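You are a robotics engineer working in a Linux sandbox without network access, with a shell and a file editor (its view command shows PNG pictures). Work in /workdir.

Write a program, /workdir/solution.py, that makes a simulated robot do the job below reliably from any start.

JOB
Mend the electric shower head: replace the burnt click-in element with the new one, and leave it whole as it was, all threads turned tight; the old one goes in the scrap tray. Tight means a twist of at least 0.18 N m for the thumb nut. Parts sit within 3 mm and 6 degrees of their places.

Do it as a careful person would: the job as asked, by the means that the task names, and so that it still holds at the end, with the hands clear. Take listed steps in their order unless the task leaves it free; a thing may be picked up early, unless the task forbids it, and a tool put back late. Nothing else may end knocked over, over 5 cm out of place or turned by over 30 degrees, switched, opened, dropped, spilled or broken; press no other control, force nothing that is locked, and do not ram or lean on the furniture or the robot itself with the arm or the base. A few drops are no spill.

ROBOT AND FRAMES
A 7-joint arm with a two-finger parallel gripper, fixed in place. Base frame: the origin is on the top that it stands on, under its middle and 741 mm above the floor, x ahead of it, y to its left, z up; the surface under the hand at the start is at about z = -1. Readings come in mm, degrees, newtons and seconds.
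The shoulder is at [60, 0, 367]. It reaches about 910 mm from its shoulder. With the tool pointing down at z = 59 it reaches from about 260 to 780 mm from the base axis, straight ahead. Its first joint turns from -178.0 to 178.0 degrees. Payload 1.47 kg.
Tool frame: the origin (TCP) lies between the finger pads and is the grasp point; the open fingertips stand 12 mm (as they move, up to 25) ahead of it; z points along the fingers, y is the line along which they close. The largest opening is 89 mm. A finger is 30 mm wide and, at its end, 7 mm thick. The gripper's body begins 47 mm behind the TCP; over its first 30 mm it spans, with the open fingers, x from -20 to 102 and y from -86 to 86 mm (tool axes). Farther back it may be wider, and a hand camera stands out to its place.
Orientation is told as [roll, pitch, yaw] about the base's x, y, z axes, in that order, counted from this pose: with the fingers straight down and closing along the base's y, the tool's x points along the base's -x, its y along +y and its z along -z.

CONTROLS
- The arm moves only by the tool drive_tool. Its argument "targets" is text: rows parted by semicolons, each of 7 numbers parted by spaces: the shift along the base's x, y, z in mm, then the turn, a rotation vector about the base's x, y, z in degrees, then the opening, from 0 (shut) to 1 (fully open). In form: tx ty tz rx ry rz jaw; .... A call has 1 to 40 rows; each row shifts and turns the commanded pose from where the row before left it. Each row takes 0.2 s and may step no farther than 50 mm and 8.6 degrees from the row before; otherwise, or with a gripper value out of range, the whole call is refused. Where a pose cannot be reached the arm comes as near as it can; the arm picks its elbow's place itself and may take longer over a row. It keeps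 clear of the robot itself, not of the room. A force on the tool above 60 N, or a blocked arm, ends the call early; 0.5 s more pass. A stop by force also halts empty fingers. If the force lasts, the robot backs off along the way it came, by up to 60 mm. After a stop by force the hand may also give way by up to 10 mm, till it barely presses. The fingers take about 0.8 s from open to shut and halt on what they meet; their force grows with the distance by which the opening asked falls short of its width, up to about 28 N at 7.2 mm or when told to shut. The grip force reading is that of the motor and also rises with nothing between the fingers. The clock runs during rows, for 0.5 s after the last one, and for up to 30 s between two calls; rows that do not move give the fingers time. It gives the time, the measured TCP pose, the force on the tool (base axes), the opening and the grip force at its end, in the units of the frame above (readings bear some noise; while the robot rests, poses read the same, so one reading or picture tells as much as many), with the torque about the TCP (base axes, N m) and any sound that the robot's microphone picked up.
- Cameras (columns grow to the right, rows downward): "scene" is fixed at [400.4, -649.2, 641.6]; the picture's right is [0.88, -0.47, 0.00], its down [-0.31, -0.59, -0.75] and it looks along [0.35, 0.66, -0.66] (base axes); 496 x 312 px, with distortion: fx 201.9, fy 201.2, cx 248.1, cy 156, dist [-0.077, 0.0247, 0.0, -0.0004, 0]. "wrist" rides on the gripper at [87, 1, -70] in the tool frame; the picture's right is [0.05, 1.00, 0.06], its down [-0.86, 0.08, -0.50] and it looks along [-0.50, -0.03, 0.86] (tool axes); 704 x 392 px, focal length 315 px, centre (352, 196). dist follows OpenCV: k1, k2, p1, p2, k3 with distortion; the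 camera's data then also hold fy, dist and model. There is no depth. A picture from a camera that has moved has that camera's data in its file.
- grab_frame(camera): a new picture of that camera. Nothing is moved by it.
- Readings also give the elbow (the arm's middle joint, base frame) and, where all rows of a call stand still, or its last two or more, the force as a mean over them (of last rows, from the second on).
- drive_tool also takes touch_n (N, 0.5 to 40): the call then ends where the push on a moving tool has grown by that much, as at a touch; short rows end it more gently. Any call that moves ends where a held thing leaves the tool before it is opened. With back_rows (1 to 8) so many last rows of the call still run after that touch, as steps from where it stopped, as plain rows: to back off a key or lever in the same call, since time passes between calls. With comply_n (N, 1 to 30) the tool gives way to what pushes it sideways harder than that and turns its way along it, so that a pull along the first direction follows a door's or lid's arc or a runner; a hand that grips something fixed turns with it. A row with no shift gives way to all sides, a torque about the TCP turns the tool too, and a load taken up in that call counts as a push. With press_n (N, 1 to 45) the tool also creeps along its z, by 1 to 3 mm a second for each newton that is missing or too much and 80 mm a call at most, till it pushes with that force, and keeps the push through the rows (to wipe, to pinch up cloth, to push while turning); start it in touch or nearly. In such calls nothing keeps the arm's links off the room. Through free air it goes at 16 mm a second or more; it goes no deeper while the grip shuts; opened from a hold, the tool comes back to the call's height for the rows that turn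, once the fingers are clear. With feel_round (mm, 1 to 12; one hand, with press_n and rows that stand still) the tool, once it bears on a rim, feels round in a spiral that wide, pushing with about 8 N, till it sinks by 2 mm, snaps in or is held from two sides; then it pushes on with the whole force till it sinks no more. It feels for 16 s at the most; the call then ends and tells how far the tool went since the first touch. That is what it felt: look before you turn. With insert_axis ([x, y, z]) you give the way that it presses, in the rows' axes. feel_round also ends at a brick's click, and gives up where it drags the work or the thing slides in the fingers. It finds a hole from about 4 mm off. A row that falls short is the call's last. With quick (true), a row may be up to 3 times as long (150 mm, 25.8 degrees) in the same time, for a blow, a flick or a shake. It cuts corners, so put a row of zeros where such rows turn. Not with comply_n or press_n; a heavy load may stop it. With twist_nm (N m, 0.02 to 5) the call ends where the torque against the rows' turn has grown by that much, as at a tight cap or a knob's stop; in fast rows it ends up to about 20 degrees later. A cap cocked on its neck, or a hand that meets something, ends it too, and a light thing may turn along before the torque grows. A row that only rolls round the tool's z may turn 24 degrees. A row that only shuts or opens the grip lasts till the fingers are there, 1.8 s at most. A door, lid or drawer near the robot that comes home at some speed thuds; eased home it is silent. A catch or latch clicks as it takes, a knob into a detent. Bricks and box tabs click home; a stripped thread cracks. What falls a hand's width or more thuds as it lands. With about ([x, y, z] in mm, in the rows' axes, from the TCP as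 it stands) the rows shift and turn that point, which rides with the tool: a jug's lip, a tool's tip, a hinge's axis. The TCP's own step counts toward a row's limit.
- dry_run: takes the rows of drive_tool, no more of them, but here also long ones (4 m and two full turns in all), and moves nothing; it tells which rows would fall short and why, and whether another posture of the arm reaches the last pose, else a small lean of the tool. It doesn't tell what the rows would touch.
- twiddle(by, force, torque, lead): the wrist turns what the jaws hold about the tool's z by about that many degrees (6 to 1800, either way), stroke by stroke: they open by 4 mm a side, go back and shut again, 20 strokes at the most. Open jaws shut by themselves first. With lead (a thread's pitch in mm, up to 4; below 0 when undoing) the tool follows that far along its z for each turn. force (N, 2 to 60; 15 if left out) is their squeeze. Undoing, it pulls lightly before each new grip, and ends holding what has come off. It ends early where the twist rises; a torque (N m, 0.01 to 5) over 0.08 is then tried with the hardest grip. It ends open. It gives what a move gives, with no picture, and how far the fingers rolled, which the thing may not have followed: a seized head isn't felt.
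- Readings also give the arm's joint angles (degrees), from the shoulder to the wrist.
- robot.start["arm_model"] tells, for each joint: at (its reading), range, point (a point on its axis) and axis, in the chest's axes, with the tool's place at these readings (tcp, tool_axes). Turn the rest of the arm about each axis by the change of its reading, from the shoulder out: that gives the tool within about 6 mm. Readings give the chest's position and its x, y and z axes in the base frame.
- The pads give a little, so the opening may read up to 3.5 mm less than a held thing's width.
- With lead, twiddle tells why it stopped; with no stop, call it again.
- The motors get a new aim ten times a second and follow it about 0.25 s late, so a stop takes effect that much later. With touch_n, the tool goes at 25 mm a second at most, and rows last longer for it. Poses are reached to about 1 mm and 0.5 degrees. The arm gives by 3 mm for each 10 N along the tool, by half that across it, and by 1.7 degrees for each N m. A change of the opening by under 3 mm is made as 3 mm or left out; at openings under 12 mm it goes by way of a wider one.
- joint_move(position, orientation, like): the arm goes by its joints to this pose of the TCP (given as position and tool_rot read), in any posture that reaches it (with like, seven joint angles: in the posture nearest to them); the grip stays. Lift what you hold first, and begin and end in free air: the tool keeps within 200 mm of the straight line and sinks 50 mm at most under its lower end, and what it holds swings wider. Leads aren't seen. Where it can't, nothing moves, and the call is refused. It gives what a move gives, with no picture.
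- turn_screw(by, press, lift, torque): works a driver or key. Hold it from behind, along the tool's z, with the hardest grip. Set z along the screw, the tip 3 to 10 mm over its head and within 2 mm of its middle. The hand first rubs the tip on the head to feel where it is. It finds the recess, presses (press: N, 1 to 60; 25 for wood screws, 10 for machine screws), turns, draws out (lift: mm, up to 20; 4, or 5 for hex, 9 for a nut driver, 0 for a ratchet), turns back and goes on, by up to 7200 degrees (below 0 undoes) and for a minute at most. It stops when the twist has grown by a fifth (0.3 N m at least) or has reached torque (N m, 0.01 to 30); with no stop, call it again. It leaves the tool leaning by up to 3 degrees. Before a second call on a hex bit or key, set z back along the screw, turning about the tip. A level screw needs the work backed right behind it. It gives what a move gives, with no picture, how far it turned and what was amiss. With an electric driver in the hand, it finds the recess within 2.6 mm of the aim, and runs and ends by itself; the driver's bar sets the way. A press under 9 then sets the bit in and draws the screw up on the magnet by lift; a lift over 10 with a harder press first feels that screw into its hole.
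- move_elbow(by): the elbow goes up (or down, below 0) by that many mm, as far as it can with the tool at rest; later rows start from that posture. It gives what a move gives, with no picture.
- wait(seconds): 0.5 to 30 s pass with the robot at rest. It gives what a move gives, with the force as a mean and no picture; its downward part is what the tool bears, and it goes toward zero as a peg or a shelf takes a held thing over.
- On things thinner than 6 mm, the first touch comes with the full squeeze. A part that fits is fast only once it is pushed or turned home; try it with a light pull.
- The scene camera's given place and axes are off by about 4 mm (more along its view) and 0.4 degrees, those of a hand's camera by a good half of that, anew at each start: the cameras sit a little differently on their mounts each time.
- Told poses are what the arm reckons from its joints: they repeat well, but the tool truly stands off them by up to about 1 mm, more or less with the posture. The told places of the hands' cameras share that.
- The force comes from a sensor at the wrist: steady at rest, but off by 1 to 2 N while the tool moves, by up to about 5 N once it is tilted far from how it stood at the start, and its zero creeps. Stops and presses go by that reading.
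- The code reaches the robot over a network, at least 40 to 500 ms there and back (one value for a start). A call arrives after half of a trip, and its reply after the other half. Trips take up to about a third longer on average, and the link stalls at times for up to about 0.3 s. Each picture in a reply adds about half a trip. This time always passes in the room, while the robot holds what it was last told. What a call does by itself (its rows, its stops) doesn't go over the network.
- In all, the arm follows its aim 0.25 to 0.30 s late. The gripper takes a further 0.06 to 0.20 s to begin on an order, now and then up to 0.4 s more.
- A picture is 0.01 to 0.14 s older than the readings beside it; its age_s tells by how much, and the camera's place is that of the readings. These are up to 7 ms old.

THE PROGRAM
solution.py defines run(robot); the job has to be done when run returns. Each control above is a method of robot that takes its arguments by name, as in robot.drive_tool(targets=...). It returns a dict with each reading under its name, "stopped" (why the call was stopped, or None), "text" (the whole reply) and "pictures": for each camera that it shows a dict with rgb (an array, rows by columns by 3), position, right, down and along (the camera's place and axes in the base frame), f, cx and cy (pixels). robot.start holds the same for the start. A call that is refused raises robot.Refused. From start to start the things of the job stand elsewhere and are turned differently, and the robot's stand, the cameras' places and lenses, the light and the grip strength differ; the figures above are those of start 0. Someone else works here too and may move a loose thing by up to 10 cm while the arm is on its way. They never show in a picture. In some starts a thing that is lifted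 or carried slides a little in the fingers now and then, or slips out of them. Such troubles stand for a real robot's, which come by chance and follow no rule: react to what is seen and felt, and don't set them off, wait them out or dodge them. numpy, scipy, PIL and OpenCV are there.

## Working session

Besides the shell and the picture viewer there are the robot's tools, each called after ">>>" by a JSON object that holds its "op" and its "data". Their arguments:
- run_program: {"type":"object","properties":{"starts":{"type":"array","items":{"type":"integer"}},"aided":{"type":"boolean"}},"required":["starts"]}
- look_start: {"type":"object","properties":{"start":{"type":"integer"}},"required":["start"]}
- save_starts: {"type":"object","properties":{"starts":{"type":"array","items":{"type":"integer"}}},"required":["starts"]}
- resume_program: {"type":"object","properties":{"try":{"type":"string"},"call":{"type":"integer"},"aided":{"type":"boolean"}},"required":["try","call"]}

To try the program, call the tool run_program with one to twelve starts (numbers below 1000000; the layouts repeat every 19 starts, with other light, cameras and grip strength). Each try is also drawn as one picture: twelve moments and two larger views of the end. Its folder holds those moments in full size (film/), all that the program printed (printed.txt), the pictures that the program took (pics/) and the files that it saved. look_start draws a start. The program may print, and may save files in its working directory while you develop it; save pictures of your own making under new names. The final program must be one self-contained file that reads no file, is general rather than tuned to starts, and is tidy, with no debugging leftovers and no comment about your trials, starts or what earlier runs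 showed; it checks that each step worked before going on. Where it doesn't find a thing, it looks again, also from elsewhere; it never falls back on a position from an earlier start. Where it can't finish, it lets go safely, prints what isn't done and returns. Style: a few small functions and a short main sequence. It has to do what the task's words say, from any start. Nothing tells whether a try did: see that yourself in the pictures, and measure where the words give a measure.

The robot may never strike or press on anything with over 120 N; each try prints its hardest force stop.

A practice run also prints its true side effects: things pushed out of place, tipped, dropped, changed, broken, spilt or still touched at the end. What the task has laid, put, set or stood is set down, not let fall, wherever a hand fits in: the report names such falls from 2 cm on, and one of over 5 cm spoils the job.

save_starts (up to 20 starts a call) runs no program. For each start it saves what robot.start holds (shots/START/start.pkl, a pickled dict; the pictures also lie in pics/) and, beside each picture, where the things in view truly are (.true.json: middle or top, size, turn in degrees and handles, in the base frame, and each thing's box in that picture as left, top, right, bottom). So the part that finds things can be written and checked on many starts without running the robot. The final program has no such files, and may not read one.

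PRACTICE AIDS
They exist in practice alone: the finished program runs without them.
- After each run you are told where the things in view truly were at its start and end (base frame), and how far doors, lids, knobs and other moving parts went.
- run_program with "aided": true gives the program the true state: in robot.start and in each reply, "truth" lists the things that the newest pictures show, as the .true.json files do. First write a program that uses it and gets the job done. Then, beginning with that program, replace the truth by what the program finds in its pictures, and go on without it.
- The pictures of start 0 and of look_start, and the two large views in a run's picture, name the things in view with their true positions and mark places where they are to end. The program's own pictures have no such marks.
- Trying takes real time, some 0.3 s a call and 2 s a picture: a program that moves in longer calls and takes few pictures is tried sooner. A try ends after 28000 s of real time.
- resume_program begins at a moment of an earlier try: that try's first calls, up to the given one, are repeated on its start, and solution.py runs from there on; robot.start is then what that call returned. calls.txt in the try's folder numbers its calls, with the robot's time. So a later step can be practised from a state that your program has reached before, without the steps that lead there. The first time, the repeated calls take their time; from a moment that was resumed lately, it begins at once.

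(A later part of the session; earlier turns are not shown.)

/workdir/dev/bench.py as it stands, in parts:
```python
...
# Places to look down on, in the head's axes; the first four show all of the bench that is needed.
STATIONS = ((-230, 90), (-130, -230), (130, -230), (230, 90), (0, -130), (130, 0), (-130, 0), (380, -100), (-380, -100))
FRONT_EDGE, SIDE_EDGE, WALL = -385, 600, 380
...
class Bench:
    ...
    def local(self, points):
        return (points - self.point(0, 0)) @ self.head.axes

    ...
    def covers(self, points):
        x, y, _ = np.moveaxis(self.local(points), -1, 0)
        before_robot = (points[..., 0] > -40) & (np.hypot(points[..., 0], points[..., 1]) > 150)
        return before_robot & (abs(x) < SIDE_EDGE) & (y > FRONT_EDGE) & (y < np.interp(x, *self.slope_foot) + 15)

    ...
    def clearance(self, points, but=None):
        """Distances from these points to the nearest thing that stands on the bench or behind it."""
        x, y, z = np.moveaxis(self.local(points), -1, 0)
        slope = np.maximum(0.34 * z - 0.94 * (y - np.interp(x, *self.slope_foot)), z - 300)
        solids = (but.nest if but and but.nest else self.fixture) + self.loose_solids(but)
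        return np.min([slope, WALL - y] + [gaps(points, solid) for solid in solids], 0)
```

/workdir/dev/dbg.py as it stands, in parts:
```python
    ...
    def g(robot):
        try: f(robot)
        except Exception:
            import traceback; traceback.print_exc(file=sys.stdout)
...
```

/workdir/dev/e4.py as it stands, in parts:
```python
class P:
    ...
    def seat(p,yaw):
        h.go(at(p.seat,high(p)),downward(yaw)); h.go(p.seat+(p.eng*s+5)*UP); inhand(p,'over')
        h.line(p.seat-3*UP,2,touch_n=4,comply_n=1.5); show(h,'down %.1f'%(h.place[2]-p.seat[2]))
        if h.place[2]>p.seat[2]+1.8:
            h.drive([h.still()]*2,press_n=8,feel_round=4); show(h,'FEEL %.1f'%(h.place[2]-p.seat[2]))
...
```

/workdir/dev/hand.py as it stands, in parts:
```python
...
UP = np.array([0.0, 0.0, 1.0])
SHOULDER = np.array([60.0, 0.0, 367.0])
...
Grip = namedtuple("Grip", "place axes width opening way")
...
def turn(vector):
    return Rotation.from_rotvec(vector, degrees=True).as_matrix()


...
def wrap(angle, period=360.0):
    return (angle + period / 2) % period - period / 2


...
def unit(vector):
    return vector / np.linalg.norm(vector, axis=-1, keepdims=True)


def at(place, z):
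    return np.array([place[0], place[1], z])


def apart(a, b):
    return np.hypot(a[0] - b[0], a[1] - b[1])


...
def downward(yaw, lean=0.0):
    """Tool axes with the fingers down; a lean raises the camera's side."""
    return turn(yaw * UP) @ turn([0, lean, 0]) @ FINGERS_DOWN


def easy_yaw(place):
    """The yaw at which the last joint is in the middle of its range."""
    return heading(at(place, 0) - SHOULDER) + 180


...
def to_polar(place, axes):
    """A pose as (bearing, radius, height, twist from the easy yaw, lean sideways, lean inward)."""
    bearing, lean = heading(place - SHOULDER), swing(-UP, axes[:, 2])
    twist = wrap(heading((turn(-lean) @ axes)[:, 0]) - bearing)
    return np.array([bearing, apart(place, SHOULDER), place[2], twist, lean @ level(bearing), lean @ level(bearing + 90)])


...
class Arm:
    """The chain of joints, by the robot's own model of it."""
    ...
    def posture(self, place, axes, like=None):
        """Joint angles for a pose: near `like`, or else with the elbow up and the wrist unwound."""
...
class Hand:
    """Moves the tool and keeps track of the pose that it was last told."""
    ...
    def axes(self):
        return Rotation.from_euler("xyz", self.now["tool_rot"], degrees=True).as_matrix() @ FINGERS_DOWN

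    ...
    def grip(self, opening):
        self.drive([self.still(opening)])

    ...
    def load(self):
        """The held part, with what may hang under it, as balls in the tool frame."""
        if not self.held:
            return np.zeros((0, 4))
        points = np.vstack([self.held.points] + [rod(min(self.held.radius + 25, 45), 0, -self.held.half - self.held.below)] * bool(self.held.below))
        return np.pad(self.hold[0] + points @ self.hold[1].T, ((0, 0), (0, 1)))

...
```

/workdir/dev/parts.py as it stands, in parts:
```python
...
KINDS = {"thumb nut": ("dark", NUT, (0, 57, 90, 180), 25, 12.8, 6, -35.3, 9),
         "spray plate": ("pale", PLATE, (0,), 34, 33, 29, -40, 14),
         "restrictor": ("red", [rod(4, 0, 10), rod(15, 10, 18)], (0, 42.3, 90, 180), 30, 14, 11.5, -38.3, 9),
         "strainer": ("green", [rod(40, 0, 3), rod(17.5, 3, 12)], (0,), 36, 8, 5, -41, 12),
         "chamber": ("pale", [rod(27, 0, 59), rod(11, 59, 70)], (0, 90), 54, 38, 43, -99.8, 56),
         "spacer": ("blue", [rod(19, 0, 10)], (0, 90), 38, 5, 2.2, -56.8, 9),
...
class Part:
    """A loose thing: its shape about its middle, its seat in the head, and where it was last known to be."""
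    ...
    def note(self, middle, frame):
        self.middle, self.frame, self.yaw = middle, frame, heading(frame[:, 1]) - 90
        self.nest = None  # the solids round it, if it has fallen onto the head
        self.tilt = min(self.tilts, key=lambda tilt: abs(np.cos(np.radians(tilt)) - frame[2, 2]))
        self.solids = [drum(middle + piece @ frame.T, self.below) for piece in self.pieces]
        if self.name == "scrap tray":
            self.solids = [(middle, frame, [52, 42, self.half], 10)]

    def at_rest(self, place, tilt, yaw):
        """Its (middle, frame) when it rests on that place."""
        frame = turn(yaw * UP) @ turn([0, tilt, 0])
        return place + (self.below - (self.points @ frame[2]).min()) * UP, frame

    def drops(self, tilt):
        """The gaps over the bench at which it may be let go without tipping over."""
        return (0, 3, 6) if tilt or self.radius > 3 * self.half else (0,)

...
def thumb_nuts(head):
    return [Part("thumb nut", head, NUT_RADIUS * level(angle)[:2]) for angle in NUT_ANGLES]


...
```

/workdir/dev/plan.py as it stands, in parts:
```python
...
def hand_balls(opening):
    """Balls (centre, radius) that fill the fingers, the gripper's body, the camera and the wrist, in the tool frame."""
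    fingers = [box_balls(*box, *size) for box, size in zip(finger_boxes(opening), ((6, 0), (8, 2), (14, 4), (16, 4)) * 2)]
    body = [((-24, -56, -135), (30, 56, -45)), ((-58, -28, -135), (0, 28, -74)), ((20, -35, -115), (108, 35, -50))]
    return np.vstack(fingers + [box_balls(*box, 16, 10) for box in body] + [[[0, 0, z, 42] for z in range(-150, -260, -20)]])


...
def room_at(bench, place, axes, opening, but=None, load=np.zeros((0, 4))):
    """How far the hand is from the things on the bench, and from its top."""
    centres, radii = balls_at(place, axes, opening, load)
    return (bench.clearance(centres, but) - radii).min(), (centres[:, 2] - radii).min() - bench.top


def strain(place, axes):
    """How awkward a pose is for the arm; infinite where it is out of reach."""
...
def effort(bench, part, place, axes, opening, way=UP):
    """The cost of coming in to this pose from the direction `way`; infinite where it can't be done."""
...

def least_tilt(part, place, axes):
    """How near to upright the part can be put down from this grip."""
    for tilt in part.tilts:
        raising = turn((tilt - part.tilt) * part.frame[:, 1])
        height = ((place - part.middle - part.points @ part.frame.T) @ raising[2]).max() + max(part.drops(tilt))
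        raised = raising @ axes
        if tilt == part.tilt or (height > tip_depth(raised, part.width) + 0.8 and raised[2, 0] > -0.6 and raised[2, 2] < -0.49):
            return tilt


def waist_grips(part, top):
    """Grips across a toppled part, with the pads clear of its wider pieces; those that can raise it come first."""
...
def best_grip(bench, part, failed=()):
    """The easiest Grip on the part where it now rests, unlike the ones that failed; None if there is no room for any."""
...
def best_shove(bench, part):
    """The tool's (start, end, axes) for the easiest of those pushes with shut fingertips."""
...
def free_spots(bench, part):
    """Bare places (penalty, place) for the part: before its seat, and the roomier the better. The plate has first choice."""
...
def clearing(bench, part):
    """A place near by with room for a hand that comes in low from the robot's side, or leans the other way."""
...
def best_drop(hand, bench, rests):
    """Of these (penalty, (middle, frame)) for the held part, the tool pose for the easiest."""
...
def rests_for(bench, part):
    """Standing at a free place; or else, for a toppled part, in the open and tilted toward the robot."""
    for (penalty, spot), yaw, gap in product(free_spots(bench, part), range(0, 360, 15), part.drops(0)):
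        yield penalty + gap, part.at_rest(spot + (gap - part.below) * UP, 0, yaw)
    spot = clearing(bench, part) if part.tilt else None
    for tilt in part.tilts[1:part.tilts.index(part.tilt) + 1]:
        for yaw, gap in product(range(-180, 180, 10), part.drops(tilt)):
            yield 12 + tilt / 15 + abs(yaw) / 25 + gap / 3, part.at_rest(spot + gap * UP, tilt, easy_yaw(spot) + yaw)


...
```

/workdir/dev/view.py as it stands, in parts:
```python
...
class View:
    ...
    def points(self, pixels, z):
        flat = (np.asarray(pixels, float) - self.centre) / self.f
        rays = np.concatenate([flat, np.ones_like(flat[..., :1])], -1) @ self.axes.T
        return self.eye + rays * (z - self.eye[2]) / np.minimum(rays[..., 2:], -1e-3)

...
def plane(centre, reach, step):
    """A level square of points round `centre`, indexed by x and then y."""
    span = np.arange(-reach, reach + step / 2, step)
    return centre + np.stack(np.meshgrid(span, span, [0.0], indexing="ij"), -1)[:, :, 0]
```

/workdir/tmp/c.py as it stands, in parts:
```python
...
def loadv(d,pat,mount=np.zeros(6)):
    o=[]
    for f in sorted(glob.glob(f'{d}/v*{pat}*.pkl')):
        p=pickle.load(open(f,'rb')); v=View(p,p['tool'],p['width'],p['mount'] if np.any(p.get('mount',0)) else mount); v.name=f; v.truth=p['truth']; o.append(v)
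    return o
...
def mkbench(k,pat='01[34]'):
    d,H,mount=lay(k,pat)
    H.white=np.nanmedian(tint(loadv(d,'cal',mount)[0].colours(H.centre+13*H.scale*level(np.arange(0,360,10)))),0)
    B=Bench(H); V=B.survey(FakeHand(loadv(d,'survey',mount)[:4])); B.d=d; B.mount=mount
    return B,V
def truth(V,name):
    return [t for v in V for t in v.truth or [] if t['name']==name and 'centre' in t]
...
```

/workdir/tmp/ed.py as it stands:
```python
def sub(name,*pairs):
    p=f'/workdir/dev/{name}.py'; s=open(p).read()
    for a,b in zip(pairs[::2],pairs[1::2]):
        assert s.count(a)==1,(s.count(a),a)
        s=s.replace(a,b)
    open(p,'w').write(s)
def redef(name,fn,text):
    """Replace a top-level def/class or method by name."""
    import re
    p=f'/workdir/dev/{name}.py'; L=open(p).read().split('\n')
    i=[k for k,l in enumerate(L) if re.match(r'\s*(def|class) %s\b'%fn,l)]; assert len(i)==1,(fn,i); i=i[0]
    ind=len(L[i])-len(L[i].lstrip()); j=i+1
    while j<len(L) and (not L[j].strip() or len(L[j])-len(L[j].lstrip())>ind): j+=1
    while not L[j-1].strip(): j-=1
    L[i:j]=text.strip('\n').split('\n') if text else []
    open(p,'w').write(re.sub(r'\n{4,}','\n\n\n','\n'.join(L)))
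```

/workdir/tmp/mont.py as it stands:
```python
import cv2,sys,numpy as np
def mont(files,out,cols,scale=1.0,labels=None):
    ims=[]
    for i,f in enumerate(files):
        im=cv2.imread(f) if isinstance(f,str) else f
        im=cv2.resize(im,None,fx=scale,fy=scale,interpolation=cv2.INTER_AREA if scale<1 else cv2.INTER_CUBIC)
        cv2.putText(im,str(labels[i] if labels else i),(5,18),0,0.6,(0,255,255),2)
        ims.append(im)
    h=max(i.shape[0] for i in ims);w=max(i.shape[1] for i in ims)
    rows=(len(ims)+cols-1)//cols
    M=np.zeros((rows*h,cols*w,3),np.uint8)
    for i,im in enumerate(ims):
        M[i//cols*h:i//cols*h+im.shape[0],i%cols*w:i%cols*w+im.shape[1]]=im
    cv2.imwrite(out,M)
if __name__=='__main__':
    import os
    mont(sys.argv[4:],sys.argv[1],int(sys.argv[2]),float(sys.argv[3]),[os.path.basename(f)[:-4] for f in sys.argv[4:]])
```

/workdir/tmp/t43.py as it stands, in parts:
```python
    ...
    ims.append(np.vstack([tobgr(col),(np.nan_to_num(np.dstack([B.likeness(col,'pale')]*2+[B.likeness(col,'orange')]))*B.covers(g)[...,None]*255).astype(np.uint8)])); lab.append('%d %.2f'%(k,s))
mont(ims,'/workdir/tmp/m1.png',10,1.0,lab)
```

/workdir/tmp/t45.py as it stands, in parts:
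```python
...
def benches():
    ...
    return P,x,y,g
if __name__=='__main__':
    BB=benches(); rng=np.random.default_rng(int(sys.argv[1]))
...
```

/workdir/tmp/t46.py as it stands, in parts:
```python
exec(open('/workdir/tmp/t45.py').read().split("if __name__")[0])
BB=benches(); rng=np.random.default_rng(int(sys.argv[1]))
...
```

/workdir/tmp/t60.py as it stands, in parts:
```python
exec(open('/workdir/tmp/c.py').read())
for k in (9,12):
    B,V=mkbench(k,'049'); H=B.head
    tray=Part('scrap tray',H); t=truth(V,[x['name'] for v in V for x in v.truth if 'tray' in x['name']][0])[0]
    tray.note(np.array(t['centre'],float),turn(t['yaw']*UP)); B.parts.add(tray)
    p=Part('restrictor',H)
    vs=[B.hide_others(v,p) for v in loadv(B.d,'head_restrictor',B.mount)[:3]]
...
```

```bash
cd /workdir; awk '/STEP scrap/{f=1} f' runs/050_start4/log.txt | grep -v "JUMP" | cut -c1-230 | head -24; echo; awk '/EMULATED/{f=1} f' runs/050_start7/log.txt | grep -v "^  m\|^wide\|^rough" | cut -c1-150 | sed -n '1,34p'
```

```text
STEP scrap 811.4
  m t 813.2 n 3  p 670.7 -96.3 181.1 d -0.7 -0.4 -0.1 tw -29 ln 0 F -0.2 -0.5 -0.6 Tz 0.0 w 54.4 j -10 37 2 89 -1 53 30  
  m t 817.0 n 2  p 448.7 -258.0 120.1 d 0.1 0.6 0.6 tw -0 ln 0 F 0.2 -0.5 -0.2 Tz 0.01 w 42.5 j -32 20 -1 129 1 30 0  
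  m t 819.7 n 6 touch=4 p 448.4 -258.6 91.3 d -0.2 0.0 -0.2 tw 0 ln 0 F -0.1 -0.3 -0.3 Tz 0.01 w 42.5 j -32 25 -1 129 1 26 -1  
  m t 820.7 n 1 touch=4 p 448.1 -259.1 91.3 d -0.5 -0.5 -0.2 tw 0 ln 0 F -0.2 -0.2 -0.2 Tz 0.0 w 42.5 j -33 25 -1 129 1 26 -1  
  m t 822.0 n 1  p 448.6 -258.3 91.4 d 0.0 0.3 -0.1 tw 0 ln 0 F 1.3 1.7 -0.3 Tz 0.02 w 25.2 j -33 25 -1 129 1 26 -1  
  m t 822.9 n 1  p 448.6 -258.3 91.4 d -0.0 0.2 -3.5 tw 0 ln 0 F 3.5 -1.2 -7.2 Tz 0.05 w 25.2 j -33 25 -1 129 1 26 -1  
  m t 823.9 n 1  p 448.5 -258.8 96.6 d -0.5 -0.3 -0.6 tw -0 ln 0 F 0.2 -0.2 -0.6 Tz 0.0 w 25.2 j -32 24 -1 129 1 27 -1  pop
  m t 825.4 n 4 touch=30 p 448.8 -257.9 112.9 d -0.2 0.6 0.6 tw -0 ln 0 F 0.0 -0.4 -0.9 Tz 0.0 w 25.2 j -32 21 -1 130 1 29 -1  
  m t 827.7 n 25  p 459.6 -259.6 222.3 d 0.0 0.0 0.0 tw 0 ln 1 F 0.0 -0.6 -0.5 Tz 0.0 w 0.0 j -31 9 -2 125 0 46 0 stopped in row 7: the held thing left the tool; the commanded pose is now the measured one 
  m t 829.0 n 1  p 459.5 -259.6 222.1 d -0.1 0.0 -0.2 tw 0 ln 0 F -0.3 -0.2 -0.3 Tz 0.0 w 15.9 j -31 9 -2 125 0 46 0  
Trying again: the part slipped out of the fingers
  m t 831.5 n 2  p 448.7 -258.8 120.2 d 0.1 -0.2 0.7 tw 0 ln 0 F -0.3 -0.6 0.1 Tz 0.01 w 42.9 j -32 20 -2 129 1 30 -1  
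  m t 833.4 n 6 touch=4 p 449.2 -258.3 91.2 d 0.6 0.3 -0.3 tw 0 ln 0 F 0.0 -0.2 -0.2 Tz 0.0 w 42.9 j -34 25 0 129 0 26 0  
  m t 834.4 n 1 touch=4 p 449.2 -258.3 91.5 d 0.6 0.3 -0.0 tw 0 ln 0 F 0.0 -0.4 -0.4 Tz 0.0 w 42.9 j -34 25 0 129 0 26 0  
  m t 835.9 n 1  p 449.2 -258.3 91.4 d 0.6 0.3 -0.1 tw 0 ln 0 F -0.3 -0.4 -0.5 Tz 0.0 w 0.0 j -34 25 0 129 0 26 0  
  m t 837.4 n 1  p 449.1 -258.2 91.3 d 0.5 0.4 -0.2 tw 0 ln 0 F -0.1 -0.2 -0.4 Tz 0.01 w 42.5 j -34 25 0 129 0 26 0  
  m t 838.8 n 3  p 448.3 -258.0 136.8 d -0.3 0.6 0.3 tw 0 ln 0 F -0.2 -0.4 -0.3 Tz 0.0 w 42.5 j -34 18 0 129 0 33 0  
Trying again: the burnt element was not gripped
  m t 839.8 n 1  p 448.4 -257.8 166.2 d -0.2 0.8 -0.3 tw 0 ln 0 F -0.2 -0.5 -0.2 Tz -0.01 w 42.5 j -33 14 0 129 0 37 0  
  m t 844.6 n 1  p 445.1 -239.8 215.1 d -0.2 0.5 0.3 tw -112 ln 8 F -0.3 -0.4 -0.1 Tz 0.0 w 88.8 j -16 8 -14 126 -7 49 119  
SEEN 50 burnt element 0.83 [ 463.58 -176.12  102.74] tilt 57 way -100 from last 83.9 err [13.58 37.88 54.74] yaw -11.0 tilt 94
rough 0.03 [ 347.58 -124.62   13.77]
SEEN 51 burnt element 0.03 [ 347.58 -124.62   13.77] tilt 94 way -75 from last 167.8 err [-102.42   89.38  -34.23] yaw -11.0 tilt 94

EMULATED SLIP thumb nut r 27
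Trying again: emulated slip
SEEN 28 thumb nut 0.76 [618.02 145.21 102.05] tilt 28 way -59 from last 171.0 err [ 214.02 -158.79   94.05] yaw -134.0 tilt 0
fits {0: 0.084, 57: 0.092, 90: 0.095, 180: 0.078}
SEEN 31 thumb nut 0.10 [372.91 239.89  11.94] tilt 90 way -4 from last 114.7 err [-31.09 -64.11   3.94] yaw -134.0 tilt 0
fits {0: 0.66, 57: 0.742, 90: 0.699, 180: 0.664}
SEEN 35 thumb nut 0.74 [304.02 392.12  12.08] tilt 57 way 87 from last 228.6 err [-99.98  88.12   4.08] yaw -134.0 tilt 0
fits {0: 0.639, 57: 0.72, 90: 0.699, 180: 0.64}
SEEN 39 thumb nut 0.72 [397.9  388.57  12.08] tilt 57 way 90 from last 160.7 err [-6.1  84.57  4.08] yaw -134.0 tilt 0
SEEN 41 thumb nut 0.06 [ 636.6  -124.79   11.94] tilt 90 way -65 from last 408.0 err [-5.4  11.21  3.94] yaw -31.0 tilt 0
fits {0: 0.487, 57: 0.503, 90: 0.587, 180: 0.497}
SEEN 45 thumb nut 0.59 [821.51 263.55  11.94] tilt 90 way 92 from last 335.0 err [417.51 -40.45   3.94] yaw -134.0 tilt 0
fits {0: 0, 57: 0, 90: 0, 180: 0}
SEEN 50 thumb nut 0.00 [140.07 -55.12   9.37] tilt 0 way 0 from last 464.8 err [-263.93 -359.12    1.37] yaw -134.0 tilt 0
fits {0: 0.475, 57: 0.48, 90: 0.566, 180: 0.473}
SEEN 54 thumb nut 0.57 [820.89 263.34  11.94] tilt 90 way 89 from last 334.3 err [416.89 -40.66   3.94] yaw -134.0 tilt 0
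fits {0: 0.349, 57: 0.368, 90: 0.449, 180: 0.357}
SEEN 59 thumb nut 0.45 [811.8  263.04  11.94] tilt 90 way 92 from last 325.3 err [407.8  -40.96   3.94] yaw -134.0 tilt 0
grip cost thumb nut inf
Stopped: the thumb nut could not be brought to its place. Not done: open the head, scrap the burnt element, fit the new element, close the head, tight
```

```bash
cd /workdir; grep -n "def finger_boxes" -A12 dev/view.py; cat > tmp/t61.py <<'EOF'
exec(open('/workdir/tmp/c.py').read())
B,V=mkbench(3,'050'); H=B.head
def put(n,x,y,yaw=0,tilt=0):
    p=Part(n,H); p.note(*p.at_rest(np.array([x,y,B.top]),tilt,yaw)); B.parts.add(p); return p
put('strainer',354,-105);put('restrictor',85,-482);put('spray plate',100,-605,-108);put('new element',13,-456)
for xy in ((7,-356),(53,-293),(339,-207)): put('thumb nut',*xy)
put('scrap tray',206,-120,-79)
c=put('chamber',120.3,-220.8,136,90); B.parts.remove(c)
s=clearing(B,c); print(s)
spots=B.grid[::8,::8]; ok=spots[np.minimum(B.room[::8,::8],B.clearance(spots,c))>60]
E=np.array([[effort(B,c,p+32*UP,downward(easy_yaw(p),l),c.width+18) for l in (60,-33,0)] for p in ok])
print(len(ok),np.isfinite(E).sum(0))
for p,e in zip(ok,E):
    if np.isfinite(e).any(): print(p,round(apart(p,SHOULDER)),e)
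EOF
python tmp/t61.py | head -50
```

```text
63:def finger_boxes(opening):
64-    """Boxes (low corner, high corner) round the two fingers and their links, in the tool frame."""
65-    half, tip = opening / 2, tip_length(opening)
66-    boxes = [((-15, half, tip - 12), (15, half + 7, tip)),
67-             ((-16, half, tip - 42), (16, half + 12, tip - 12)),
68-             ((-17, half + 1, -50), (17, half + 30, tip - 42)),
69-             ((-20, half + 8, -77), (20, half + 42, -47))]
70-    return boxes + [((a[0], -b[1], a[2]), (b[0], -a[1], b[2])) for a, b in boxes]
71-
72-
73-def box_corners(low, high):
74-    return np.array(list(product(*zip(low, high))), float)
75-
[  44.12 -804.44   -8.46]
37 [1 6 8]
[233.8   48.33  -8.46] 180 [ inf 0.84  inf]
[273.73  50.71  -8.46] 220 [ inf 0.66 1.08]
[433.45  60.21  -8.46] 378 [ inf  inf 1.29]
[276.11  10.78  -8.46] 216 [ inf 0.99 1.44]
[316.04  13.16  -8.46] 256 [ inf 0.78 0.64]
[355.97  15.53  -8.46] 296 [ inf 0.92 0.46]
[395.9   17.91  -8.46] 336 [  inf 13.33  0.44]
[435.82  20.28  -8.46] 376 [ inf  inf 1.17]
[438.2  -19.65  -8.46] 379 [ inf  inf 1.31]
[  44.12 -804.44   -8.46] 805 [7.04  inf  inf]
```

```bash
cd /workdir; head -20 tmp/t45.py; cat > tmp/e.py <<'EOF'
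exec(open('/workdir/tmp/ed.py').read())
redef('plan','clearing','''
def clearing(bench, part):
    """A place near by to lay the part down, with room for a hand that then comes in low from the robot's side."""
    def cost(spot):
        down, low = (effort(bench, part, spot + 32 * UP, downward(easy_yaw(spot), lean), part.width + 18) for lean in (0, 60))
        return down + min(low, 20) + apart(spot, part.middle) / 500

    spots = bench.grid[::4, ::4]
    return min(spots[np.minimum(bench.room[::4, ::4], bench.clearance(spots, part)) > 45], key=cost)
''')
EOF
python tmp/e.py
```

```text
# feasibility of grips for parts that lie against the fixture
exec(open('/workdir/tmp/c.py').read())
LOG=lambda *a: None
def benches():
    f='/workdir/tmp/benches.pkl'
    if not os.path.exists(f):
        o={}
        for k in range(109,121):
            B,V=mkbench(k,'041'); d=dict(B.__dict__); H=d.pop('head'); o[k]=(H.__dict__,d)
        for k in (102,103,104,105,106,107,108):
            B,V=mkbench(k,'040'); d=dict(B.__dict__); H=d.pop('head'); o[k]=(H.__dict__,d)
        pickle.dump(o,open(f,'wb'))
    o={}
    for k,(h,d) in pickle.load(open(f,'rb')).items():
        H=Head(h['centre'],h['yaw'],h['scale'],h['white']); B=Bench(H); d.pop('fixture'); B.__dict__.update(d); o[k]=B
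    return o
def sample(B,rng,name,tilt):
    P=Part(name,B.head)
    while True:
        x,y=rng.uniform(-130,130),rng.uniform(-130,135)
```

```bash
cd /workdir; cat > tmp/t62.py <<'EOF'
# crowded bench: can a toppled part be laid in a clearing and stood up from there?
src=open('/workdir/tmp/t45.py').read(); exec(src[:src.index('def sample')])
class FH:
    width=0
    def take(s,part,g): s.held=part; s.hold=((part.middle-g.place)@g.axes*[1,0,1],g.axes.T@part.frame); s.width=g.width
    pose_for=Hand.pose_for
def crowd(B):
    H=B.head; V=loadv(B.d,'survey',B.mount); B.parts=set()
    for n in ('scrap tray','new element'):
        t=[t for t in truth(V,n)][0]; p=Part(n,H); p.note(*p.at_rest(at(t['centre'],B.top),0,t['yaw'])); B.parts.add(p)
    for p in thumb_nuts(H)+[Part(n,H) for n in list(KINDS)[1:6]]:
        p.note(*p.at_rest(next(free_spots(B,p))[1],0,0)); B.parts.add(p)
if __name__=='__main__':
  for k,B in sorted(benches().items())[int(sys.argv[1])::2]:
    crowd(B); o=[]
    for n,tilt in (('chamber',90),('new element',94.5),('thumb nut',90)):
        p=[p for p in B.parts if p.name==n][0]; B.parts.remove(p); old=p.middle,p.frame
        t0=time.time(); s=clearing(B,p); t1=time.time()-t0
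        p.note(*p.at_rest(s,tilt,easy_yaw(s))); g=best_grip(B,p); r='nogrip'
        if g:
            h=FH(); h.take(p,g)
            try:
                pl,ax=best_drop(h,B,[x for x in rests_for(B,p)]); r=round(np.degrees(np.arccos(np.clip((ax@h.hold[1])[2,2],-1,1))))
            except Trouble: r='nodrop'
        o.append((n[:7],round(apart(s,SHOULDER)),round(t1,1),r)); p.note(*old); B.parts.add(p)
    print(k%19,o,flush=True)
EOF
(OMP_NUM_THREADS=1 python tmp/t62.py 0 > tmp/o0.txt 2>&1 & OMP_NUM_THREADS=1 python tmp/t62.py 1 > tmp/o1.txt 2>&1; wait); cat tmp/o0.txt tmp/o1.txt
```

```text
7 [('chamber', 641, 1.5, 0), ('new ele', 639, 1.4, 0), ('thumb n', 639, 1.5, 90)]
9 [('chamber', 597, 1.9, 0), ('new ele', 621, 1.7, 0), ('thumb n', 621, 1.9, 90)]
11 [('chamber', 504, 1.9, 0), ('new ele', 616, 1.5, 94), ('thumb n', 616, 1.7, 90)]
13 [('chamber', 665, 1.4, 0), ('new ele', 665, 1.3, 0), ('thumb n', 667, 1.5, 90)]
15 [('chamber', 348, 1.2, 90), ('new ele', 631, 1.0, 94), ('thumb n', 632, 1.2, 90)]
17 [('chamber', 712, 1.8, 0), ('new ele', 712, 1.6, 0), ('thumb n', 712, 1.7, 90)]
0 [('chamber', 674, 1.5, 0), ('new ele', 543, 1.4, 0), ('thumb n', 674, 1.4, 90)]
2 [('chamber', 650, 1.7, 0), ('new ele', 654, 1.2, 94), ('thumb n', 501, 1.3, 90)]
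4 [('chamber', 653, 1.5, 0), ('new ele', 653, 1.2, 0), ('thumb n', 653, 1.4, 90)]
6 [('chamber', 673, 1.5, 0), ('new ele', 673, 1.4, 0), ('thumb n', 673, 1.5, 90)]
8 [('chamber', 668, 2.0, 0), ('new ele', 668, 1.6, 0), ('thumb n', 668, 1.8, 90)]
10 [('chamber', 619, 2.0, 0), ('new ele', 615, 1.8, 0), ('thumb n', 615, 2.0, 90)]
12 [('chamber', 650, 1.9, 0), ('new ele', 650, 1.7, 0), ('thumb n', 650, 1.9, 90)]
14 [('chamber', 678, 1.6, 0), ('new ele', 678, 1.3, 0), ('thumb n', 678, 1.5, 90)]
16 [('chamber', 703, 1.2, 0), ('new ele', 621, 1.0, 0), ('thumb n', 621, 1.1, 90)]
18 [('chamber', 697, 1.4, 0), ('new ele', 697, 1.2, 0), ('thumb n', 697, 1.4, 90)]
1 [('chamber', 635, 1.4, 0), ('new ele', 627, 1.1, 0), ('thumb n', 627, 1.2, 90)]
3 [('chamber', 569, 0.9, 0), ('new ele', 529, 0.7, 0), ('thumb n', 529, 0.7, 0)]
5 [('chamber', 648, 1.4, 0), ('new ele', 635, 1.2, 0), ('thumb n', 635, 1.3, 90)]
```

```bash
cd /workdir; cat > tmp/t63.py <<'EOF'
# crowded bench: does the regrip loop converge from random fallen poses?
src=open('/workdir/tmp/t62.py').read(); exec(src[:src.index("if __name__")])
def loop(B,p,n=7):
    tr=[]
    for _ in range(n):
        g=best_grip(B,p)
        if g is None: return tr+['nogrip']
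        if not p.tilt and g.axes[2,2]<-.999: return tr+['OK']
        h=FH(); h.take(p,g); B.parts.remove(p)
        try: pl,ax=best_drop(h,B,rests_for(B,p))
        except Trouble: B.parts.add(p); return tr+['NODROP']
        p.note(pl+ax@h.hold[0],ax@h.hold[1]); p.note(*p.at_rest(at(p.middle,B.top),p.tilt,p.yaw)); B.parts.add(p); tr.append(round(p.tilt))
    return tr+['LOOP']
def cases(k,B,rng):
    for n in ('thumb nut','restrictor','chamber','spacer','new element'):
        p=sorted([p for p in B.parts if p.name==n],key=lambda p:p.seat[0])[0]; old=p.middle,p.frame
        for tilt in p.tilts[1:]:
            while True:
                q=at(old[0]+rng.random()*(p.seat-old[0])+rng.normal(0,45,3),B.top); m,f=p.at_rest(q,tilt,rng.uniform(0,360))
                if B.clearance(m+p.points@f.T,p).min()>3 and B.covers(q): break
            p.note(m,f); yield p
        p.note(*old)
if __name__=='__main__':
  for k,B in sorted(benches().items())[int(sys.argv[1])::2]:
    crowd(B); o=[]; steps_=0
    for p in cases(k,B,np.random.default_rng(k+int(sys.argv[2]))):
        t=round(p.tilt); r=loop(B,p)
        if r[-1]!='OK': o.append(f"{p.name[:3]}{t}:{r[-2] if len(r)>1 else ''}{r[-1]}")
        else: steps_=max(steps_,len(r)-1)
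    print(k,k%19,'max',steps_,*o,flush=True)
EOF
cat > tmp/par.sh <<'EOF'
# par.sh script args
s=$1; shift
export OMP_NUM_THREADS=1 OPENBLAS_NUM_THREADS=1
python $s 0 "$@" > /workdir/tmp/o0.txt 2>&1 & python $s 1 "$@" > /workdir/tmp/o1.txt 2>&1; wait; cat /workdir/tmp/o0.txt /workdir/tmp/o1.txt
EOF
time sh tmp/par.sh tmp/t63.py 0
```

```text
Still running in the background as job /tmp/bash_jobs.1000/285d9066aa23 (pid 14625).
```

```bash
cd /workdir; ls /tmp/bash_jobs.1000/285d9066aa23; cat tmp/o0.txt tmp/o1.txt
```

```text
pid
rc
stderr
stdout
waiter
102 7 max 2 thu180:180LOOP res180:180LOOP new94:nogrip
104 9 max 5 thu90:nogrip thu180:nogrip
106 11 max 2 thu180:180LOOP res180:180LOOP
108 13 max 3 thu90:90LOOP thu180:180LOOP spa90:90LOOP new32:nogrip
110 15 max 2 thu90:90LOOP thu180:180LOOP res90:90LOOP res180:180LOOP cha90:90LOOP spa90:90LOOP new94:94LOOP
112 17 max 3 thu90:90LOOP thu180:180LOOP res180:nogrip
114 0 max 2 thu180:180LOOP res90:90LOOP res180:180LOOP spa90:90LOOP
116 2 max 1 thu90:nogrip thu180:180LOOP res90:90LOOP res180:180LOOP spa90:nogrip
118 4 max 3 thu90:90LOOP thu180:180LOOP res180:nogrip
120 6 max 3 thu90:90LOOP thu180:180LOOP res180:180LOOP spa90:90LOOP
103 8 max 3 thu90:90LOOP spa90:nogrip new32:nogrip
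105 10 max 2 thu180:180LOOP res90:90LOOP new32:nogrip
107 12 max 2 thu180:90LOOP res180:nogrip
109 14 max 2 thu180:180LOOP res180:180LOOP
111 16 max 3 thu90:90LOOP thu180:90LOOP res90:90LOOP spa90:90LOOP new94:nogrip
113 18 max 2 thu180:180LOOP res180:180LOOP
115 1 max 3 thu180:180LOOP res90:90LOOP res180:180LOOP
117 3 max 3 res90:90LOOP res180:180LOOP spa90:90LOOP
119 5 max 4 thu180:90LOOP
```

```bash
cd /workdir; cat > tmp/t64.py <<'EOF'
src=open('/workdir/tmp/t63.py').read(); exec(src[:src.rindex("if __name__")])
BS=benches()
for k,n,tilt in ((114,'restrictor',90),(114,'spacer',90),(114,'thumb nut',180),(114,'restrictor',180),(118,'thumb nut',90)):
    B=BS[k]; crowd(B); p=[p for p in B.parts if p.name==n][0]
    B.parts.remove(p); s=clearing(B,p); p.note(*p.at_rest(s,tilt,easy_yaw(s))); print(k,n,tilt,'r',round(apart(s,SHOULDER)))
    seen=set()
    for pen,pl,ax,w,op in waist_grips(p,B.top):
        q=to_polar(pl,ax); key=(round(q[3]/20)*20,round(q[5]/7.5)*7.5); lt=least_tilt(p,pl,ax)
        if key in seen or lt==tilt or abs(key[0])>130: continue
        seen.add(key); e=min(effort(B,p,pl,ax,op,way) for way in (UP,-ax[:,2])); r=''
        if e<np.inf:
            h=FH(); h.take(p,Grip(pl,ax,w,op,UP)); d={}
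            for pe,(m,f) in rests_for(B,p):
                t=round(np.degrees(np.arccos(np.clip(f[2,2],-1,1)))); ps=h.pose_for(m,f)
                if pe+strain(*ps)<d.get(t,np.inf): d[t]=min(d.get(t,np.inf),round(float(pe+effort(B,p,*ps,w+16)),1))
            r=d
        print('  ',key,'->',lt,'pen %.1f eff %.1f'%(pen,e),r)
    g=best_grip(B,p); print('   best lean',to_polar(g.place,g.axes)[3:].round())
EOF
python tmp/t64.py
```

```text
114 restrictor 90 r 674
   (0, -15.0) -> 42.3 pen 2.7 eff 0.6 {0: inf, 42: 22.8, 90: 18.6}
   (0, -22.5) -> 42.3 pen 2.7 eff 0.7 {0: inf, 42: 22.4, 90: 18.7}
   (0, -30.0) -> 42.3 pen 2.7 eff 0.8 {0: inf, 42: 20.6, 90: 18.8}
   (0, -37.5) -> 42.3 pen 2.7 eff 0.9 {0: inf, 42: 17.5, 90: 18.9}
   (0, -45.0) -> 42.3 pen 2.7 eff 1.1 {0: inf, 42: 15.9, 90: 19.1}
   (0, -52.5) -> 42.3 pen 2.7 eff 1.7 {0: inf, 42: 15.3, 90: 19.7}
   (0, -60.0) -> 0 pen 1.0 eff inf 
   best lean [  0.   0. -15.]
114 spacer 90 r 674
   (0, -60.0) -> 0 pen 1.0 eff inf 
   best lean [ 0.  0. -7.]
114 thumb nut 180 r 674
   (0, -60.0) -> 90 pen 5.0 eff inf 
   best lean [ 0.  0. -7.]
114 restrictor 180 r 674
   (0, -60.0) -> 90 pen 5.0 eff inf 
   best lean [ 0.  0. -7.]
118 thumb nut 90 r 653
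   (0, 0.0) -> 57 pen 3.2 eff 0.4 {0: inf, 57: 23.5, 90: 18.4}
   (0, -7.5) -> 57 pen 3.2 eff 0.5 {0: inf, 57: 21.7, 90: 18.5}
   (0, -15.0) -> 57 pen 3.2 eff 0.5 {0: inf, 57: 19.5, 90: 18.5}
   (0, -22.5) -> 57 pen 3.2 eff 0.6 {0: inf, 57: 17.2, 90: 18.6}
   (0, -30.0) -> 57 pen 3.3 eff 0.8 {0: inf, 57: 16.5, 90: 18.8}
   (0, -37.5) -> 57 pen 3.3 eff 1.0 {0: inf, 57: 16.2, 90: 19.0}
   (0, -45.0) -> 57 pen 3.3 eff 1.2 {0: inf, 57: 16.3, 90: 19.2}
   (0, -52.5) -> 57 pen 3.3 eff 1.6 {0: inf, 57: 16.3, 90: 19.6}
   (0, -60.0) -> 0 pen 1.0 eff 3.4 {0: 4.1, 57: 16.5, 90: 20.9}
   best lean [0. 0. 0.]
```

```bash
cd /workdir; cat > tmp/t65.py <<'EOF'
src=open('/workdir/tmp/t63.py').read(); exec(src[:src.rindex("if __name__")])
BS=benches(); B=BS[114]; crowd(B)
for n in ('thumb nut','restrictor','chamber','spacer','new element'):
  p=[p for p in B.parts if p.name==n][0]; old=p.middle,p.frame
  for tilt in p.tilts[1:]:
    s=clearing(B,p); p.note(*p.at_rest(s,tilt,easy_yaw(s)))
    pen,pl,ax,w,op=min(waist_grips(p,B.top),key=lambda g:g[0]); q=to_polar(pl,ax)
    print(n,tilt,'->',least_tilt(p,pl,ax),'lean %.0f dr %.0f z %.0f'%(q[5],q[1]-apart(s,SHOULDER),q[2]-B.top),np.round(room_at(B,pl,ax,op,p),1),'proxy',np.round(room_at(B,s+32*UP,downward(easy_yaw(s),60),op,p),1),B.local(s)[:2].round())
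  p.note(*old)
import matplotlib; matplotlib.use('Agg')
EOF
python tmp/t65.py 2>&1 | grep -v "^Trace\|File\|import\|Module"
cat > tmp/t66.py <<'EOF'
src=open('/workdir/tmp/t63.py').read(); exec(src[:src.rindex("if __name__")])
BS=benches(); ims=[]
for k in (114,110,106,116,117,120):
    B=BS[k]; crowd(B); G=plane(np.array([350,0,B.top]),800,4.0); im=np.zeros(G.shape[:2]+(3,),np.uint8)
    im[B.covers(G)]=(90,90,90); im[B.clearance(G+3*UP)<=0]=(200,200,200)
    p=Part('thumb nut',B.head); sp=B.grid[::4,::4]
    for s,r in zip(sp.reshape(-1,3),B.room[::4,::4].ravel()):
        if r>0 and B.clearance(s)>30:
            e=effort(B,p,s+27*UP-15*unit(at(s-SHOULDER,0)),downward(easy_yaw(s),60),55); i,j=((s-G[0,0])[:2]/4).astype(int)
            cv2.circle(im,(int(j),int(i)),1 if r<45 else 2,(0,255,0) if e<np.inf else (0,0,160),-1)
    ims.append(im[60:360])
cv2.imwrite('/workdir/tmp/m1.png',np.vstack([np.hstack(ims[:3]),np.hstack(ims[3:])]))
EOF
python tmp/t66.py
```

```text
thumb nut 57 -> 0 lean -60 dr -14 z 28 [-1.8  2.5] proxy [9.6 6.9] [ 220. -280.]
thumb nut 90 -> 57 lean 0 dr 3 z 29 [31.6  4.8] proxy [9.6 6.9] [ 220. -280.]
thumb nut 180 -> 90 lean -60 dr -14 z 28 [-1.9  3. ] proxy [9.6 6.9] [ 220. -280.]
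restrictor 42.3 -> 0 lean 15 dr -5 z 30 [19.6  3.7] proxy [9.6 7.2] [ 220. -280.]
restrictor 90 -> 0 lean -60 dr -21 z 31 [-4.5  6.6] proxy [9.6 7.2] [ 220. -280.]
restrictor 180 -> 90 lean -60 dr -14 z 28 [-1.9  3.2] proxy [9.6 7.2] [ 220. -280.]
chamber 90 -> 0 lean -60 dr -11 z 34 [ 5. 12.] proxy [11.6  9.8] [ 220. -280.]
spacer 90 -> 0 lean -30 dr -16 z 31 [4.2 4.1] proxy [9.6 7.8] [ 220. -280.]
new element 94.5 -> 0 lean -60 dr -12 z 28 [12.5  2.7] proxy [18.4  6.7] [ 100. -220.]
new element 32 -> 0 lean -15 dr -2 z 38 [23.3 10.2] proxy [18.4  6.7] [ 100. -220.]
    ^^^^^^^^^^^^^^^^^
```

View /workdir/tmp/m1.png

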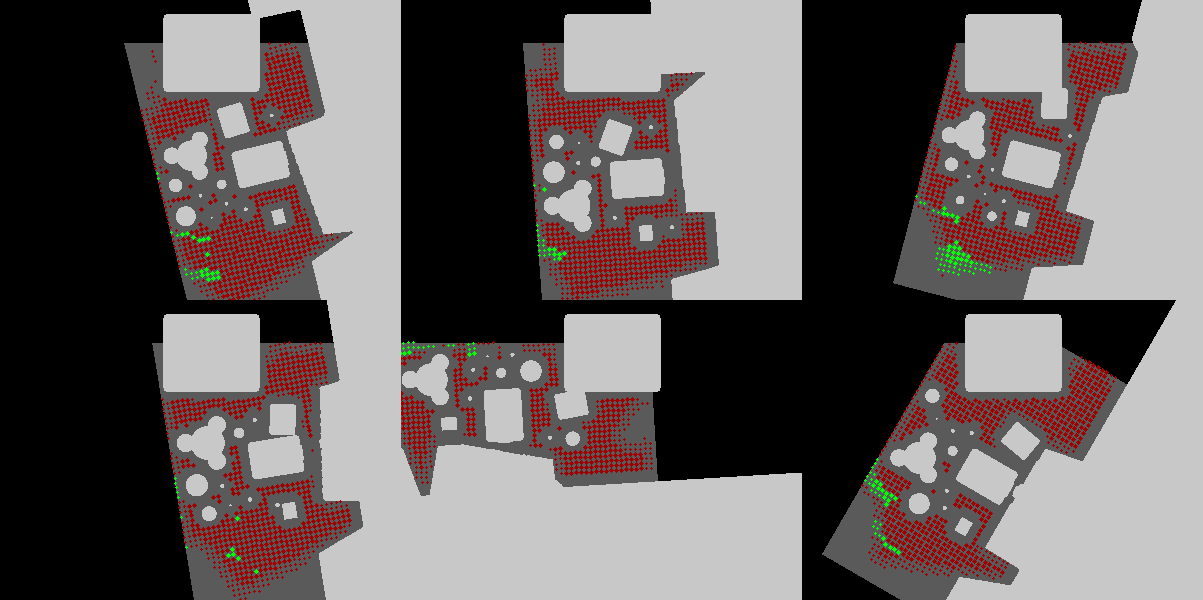

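```bash
cd /workdir; cat > tmp/e.py <<'EOF'
exec(open('/workdir/tmp/ed.py').read())
redef('plan','least_tilt','''
def least_tilt(part, place, axes):
    """How near to upright the part can be put down from this grip."""
    balls = hand_balls(round(part.width))
    for tilt in part.tilts:
        up = turn((tilt - part.tilt) * part.frame[:, 1])[2]
        height = ((place - part.middle - part.points @ part.frame.T) @ up).max() + max(part.drops(tilt))
        if tilt == part.tilt or (height + (balls @ [*up @ axes, -1]).min() > 0.8 and up @ axes[:, 2] < -0.49):
            return tilt
''')
redef('plan','clearing','''
def clearing(bench, part):
    """A place near by to lay the part down, with room for a hand that then comes in low from the robot's side."""
    def cost(spot):
        hands = (downward(easy_yaw(spot), lean) for lean in (0, 55))
        down, low = (effort(bench, part, spot + 15 * UP - 25 * axes[:, 2], axes, part.width + 24) for axes in hands)
        return down + min(low, 20) + apart(spot, part.middle) / 500

    spots = bench.grid[::4, ::4]
    return min(spots[np.minimum(bench.room[::4, ::4], bench.clearance(spots, part)) > 45], key=cost)
''')
sub('plan','12 + tilt / 15 +','12 + tilt / 3 +')
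sub('bench','''STATIONS = ((-230, 90), (-130, -230), (130, -230), (230, 90), (0, -130), (130, 0), (-130, 0), (380, -100), (-380, -100))''',
'''STATIONS = ((-230, 90), (-130, -230), (130, -230), (230, 90), (0, -130), (130, 0), (-130, 0), (380, -100), (-380, -100),
            (420, 150), (-420, 150))''')
EOF
python tmp/e.py; python - <<'EOF'
exec(open('/workdir/tmp/c.py').read())
st=pickle.load(open(glob.glob('/workdir/shots/*/start.pkl')[0],'rb')); A=Arm(st); print(np.array(st['arm_model']['range']).T)
for r in (200,300,400,480):
    for lean in (-35,-42,-48):
        p=np.array([60+r,0,40.]); ax=downward(180,lean); print(r,lean,A.posture(p,ax).round(),round(float(strain(p,ax)),1))
EOF
sed -i 's/def loop(B,p,n=7)/def loop(B,p,n=6)/' tmp/t63.py; timeout 560 sh tmp/par.sh tmp/t63.py 0
```

```text
[[-175. -116. -175.   -3. -175.  -95. -175.]
 [ 175.  118.  175.  181.  175.  178.  175.]]
200 -35 [  0.  23.   0. 150.   0.  42.   0.] 0.3
200 -42 [  0.  28.   0. 144.   0.  50.   0.] 0.5
200 -48 [  0.  32.   0. 138.   0.  57.   0.] 0.6
300 -35 [  0.  32.   0. 130.   0.  53.   0.] 0.3
300 -42 [  0.  37.   0. 123.   0.  62.   0.] 0.5
300 -48 [  0.  42.   0. 117.   0.  70.   0.] 0.6
400 -35 [  0.  44.   0. 106.   0.  65.   0.] 0.3
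400 -42 [ 0. 49.  0. 98.  0. 75.  0.] 0.5
400 -48 [ 0. 55.  0. 90.  0. 84.  0.] 0.6
480 -35 [ 0. 56.  0. 82.  0. 77.  0.] 0.3
480 -42 [ 0. 63.  0. 70.  0. 89.  0.] 0.6
480 -48 [  0.  71.   0.  56.   0. 100.   0.] 1.3
102 7 max 4 new94:nogrip
104 9 max 4 thu90:nogrip thu180:nogrip
106 11 max 3 thu180:0LOOP
108 13 max 4 new32:nogrip
110 15 max 4
112 17 max 3 thu180:0LOOP res180:nogrip
114 0 max 4 thu180:0LOOP
116 2 max 5 thu90:nogrip thu180:180LOOP spa90:nogrip
118 4 max 4 res180:nogrip
120 6 max 5
103 8 max 3 spa90:nogrip new32:nogrip
105 10 max 3 new32:nogrip
107 12 max 5 res180:nogrip
109 14 max 3
111 16 max 4 new94:nogrip
113 18 max 4
115 1 max 4
117 3 max 5
119 5 max 4 thu180:0LOOP
```

```bash
cd /workdir; cat > tmp/t64.py <<'EOF'
src=open('/workdir/tmp/t63.py').read(); exec(src[:src.rindex("if __name__")].replace("tr.append(round(p.tilt))","tr.append('g%d/%d>d%d/%d t%d y%d'%(to_polar(g.place,g.axes)[3],np.degrees(np.arcsin(g.axes[2,0])),to_polar(pl,ax)[3],np.degrees(np.arcsin(ax[2,0])),p.tilt,wrap(p.yaw-easy_yaw(p.middle))))"))
BS=benches()
for k in (106,116,114,103,119,105)[int(sys.argv[1])::2]:
    B=BS[k]; crowd(B)
    for p in cases(k,B,np.random.default_rng(k)):
        if (p.name,p.tilt) in (('thumb nut',180),) and k>105: print(k,p.name,loop(B,p,8))
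        if p.tilt==32 and k<=105 or (k==116 and p.name=='spacer'):
            print(k,p.name,B.local(p.middle).round(),round(wrap(p.yaw-easy_yaw(p.middle))),B.clearance(p.middle+p.points@p.frame.T,p).min().round(),sorted({round(np.degrees(np.arcsin(g[2][2,0]))) for g in waist_grips(p,B.top)}))
            try: best_shove(B,p); print('shove ok')
            except Trouble: print('NO SHOVE')
EOF
timeout 560 sh tmp/par.sh tmp/t64.py
```

```text
106 thumb nut ['g-44/29>d90/29 t180 y-89', 'g89/0>d-129/0 t180 y50', 'g49/0>d0/0 t180 y0', 'g0/52>d-78/-37 t90 y-80', 'g-79/0>d-69/-32 t57 y-70', 'g-71/14>d103/-42 t0 y105', 'OK']
114 thumb nut ['g58/22>d69/22 t180 y-110', 'g69/14>d119/14 t180 y-60', 'g-59/14>d0/14 t180 y0', 'g0/52>d88/-37 t90 y90', 'g89/0>d89/-33 t57 y90', 'g-89/0>d42/57 t0 y-138', 'OK']
119 thumb nut ['g-1/29>d-80/29 t180 y100', 'g-79/0>d129/0 t180 y-50', 'g-49/7>d0/7 t180 y0', 'g0/59>d78/-30 t90 y80', 'g79/0>d78/-32 t57 y80', 'g81/14>d29/-41 t0 y30', 'OK']
116 thumb nut ['g-14/-14>d90/-14 t180 y0', 'g0/0>d0/0 t180 y0', 'g0/0>d0/0 t180 y0', 'g0/0>d0/0 t180 y0', 'g0/0>d0/0 t180 y0', 'g0/0>d0/0 t180 y0', 'g0/0>d0/0 t180 y0', 'g0/0>d0/0 t180 y0', 'LOOP']
116 spacer [-110.   -4.   21.] -24 3.0 [-45, -38, -30, -23, -22, -15, -8, -7, 0, 7, 8, 15, 22, 23, 30, 38, 45]
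NO SHOVE
103 new element [  22. -100.   26.] -151 13.0 [-45, -38, -30, -22, -15, -7, 0, 7, 15, 22, 30, 38, 45]
shove ok
105 new element [119.  59.  25.] 69 29.0 [-45, -38, -30, -22, -15, -7, 0, 7, 15, 22, 30, 38, 45]
shove ok
```

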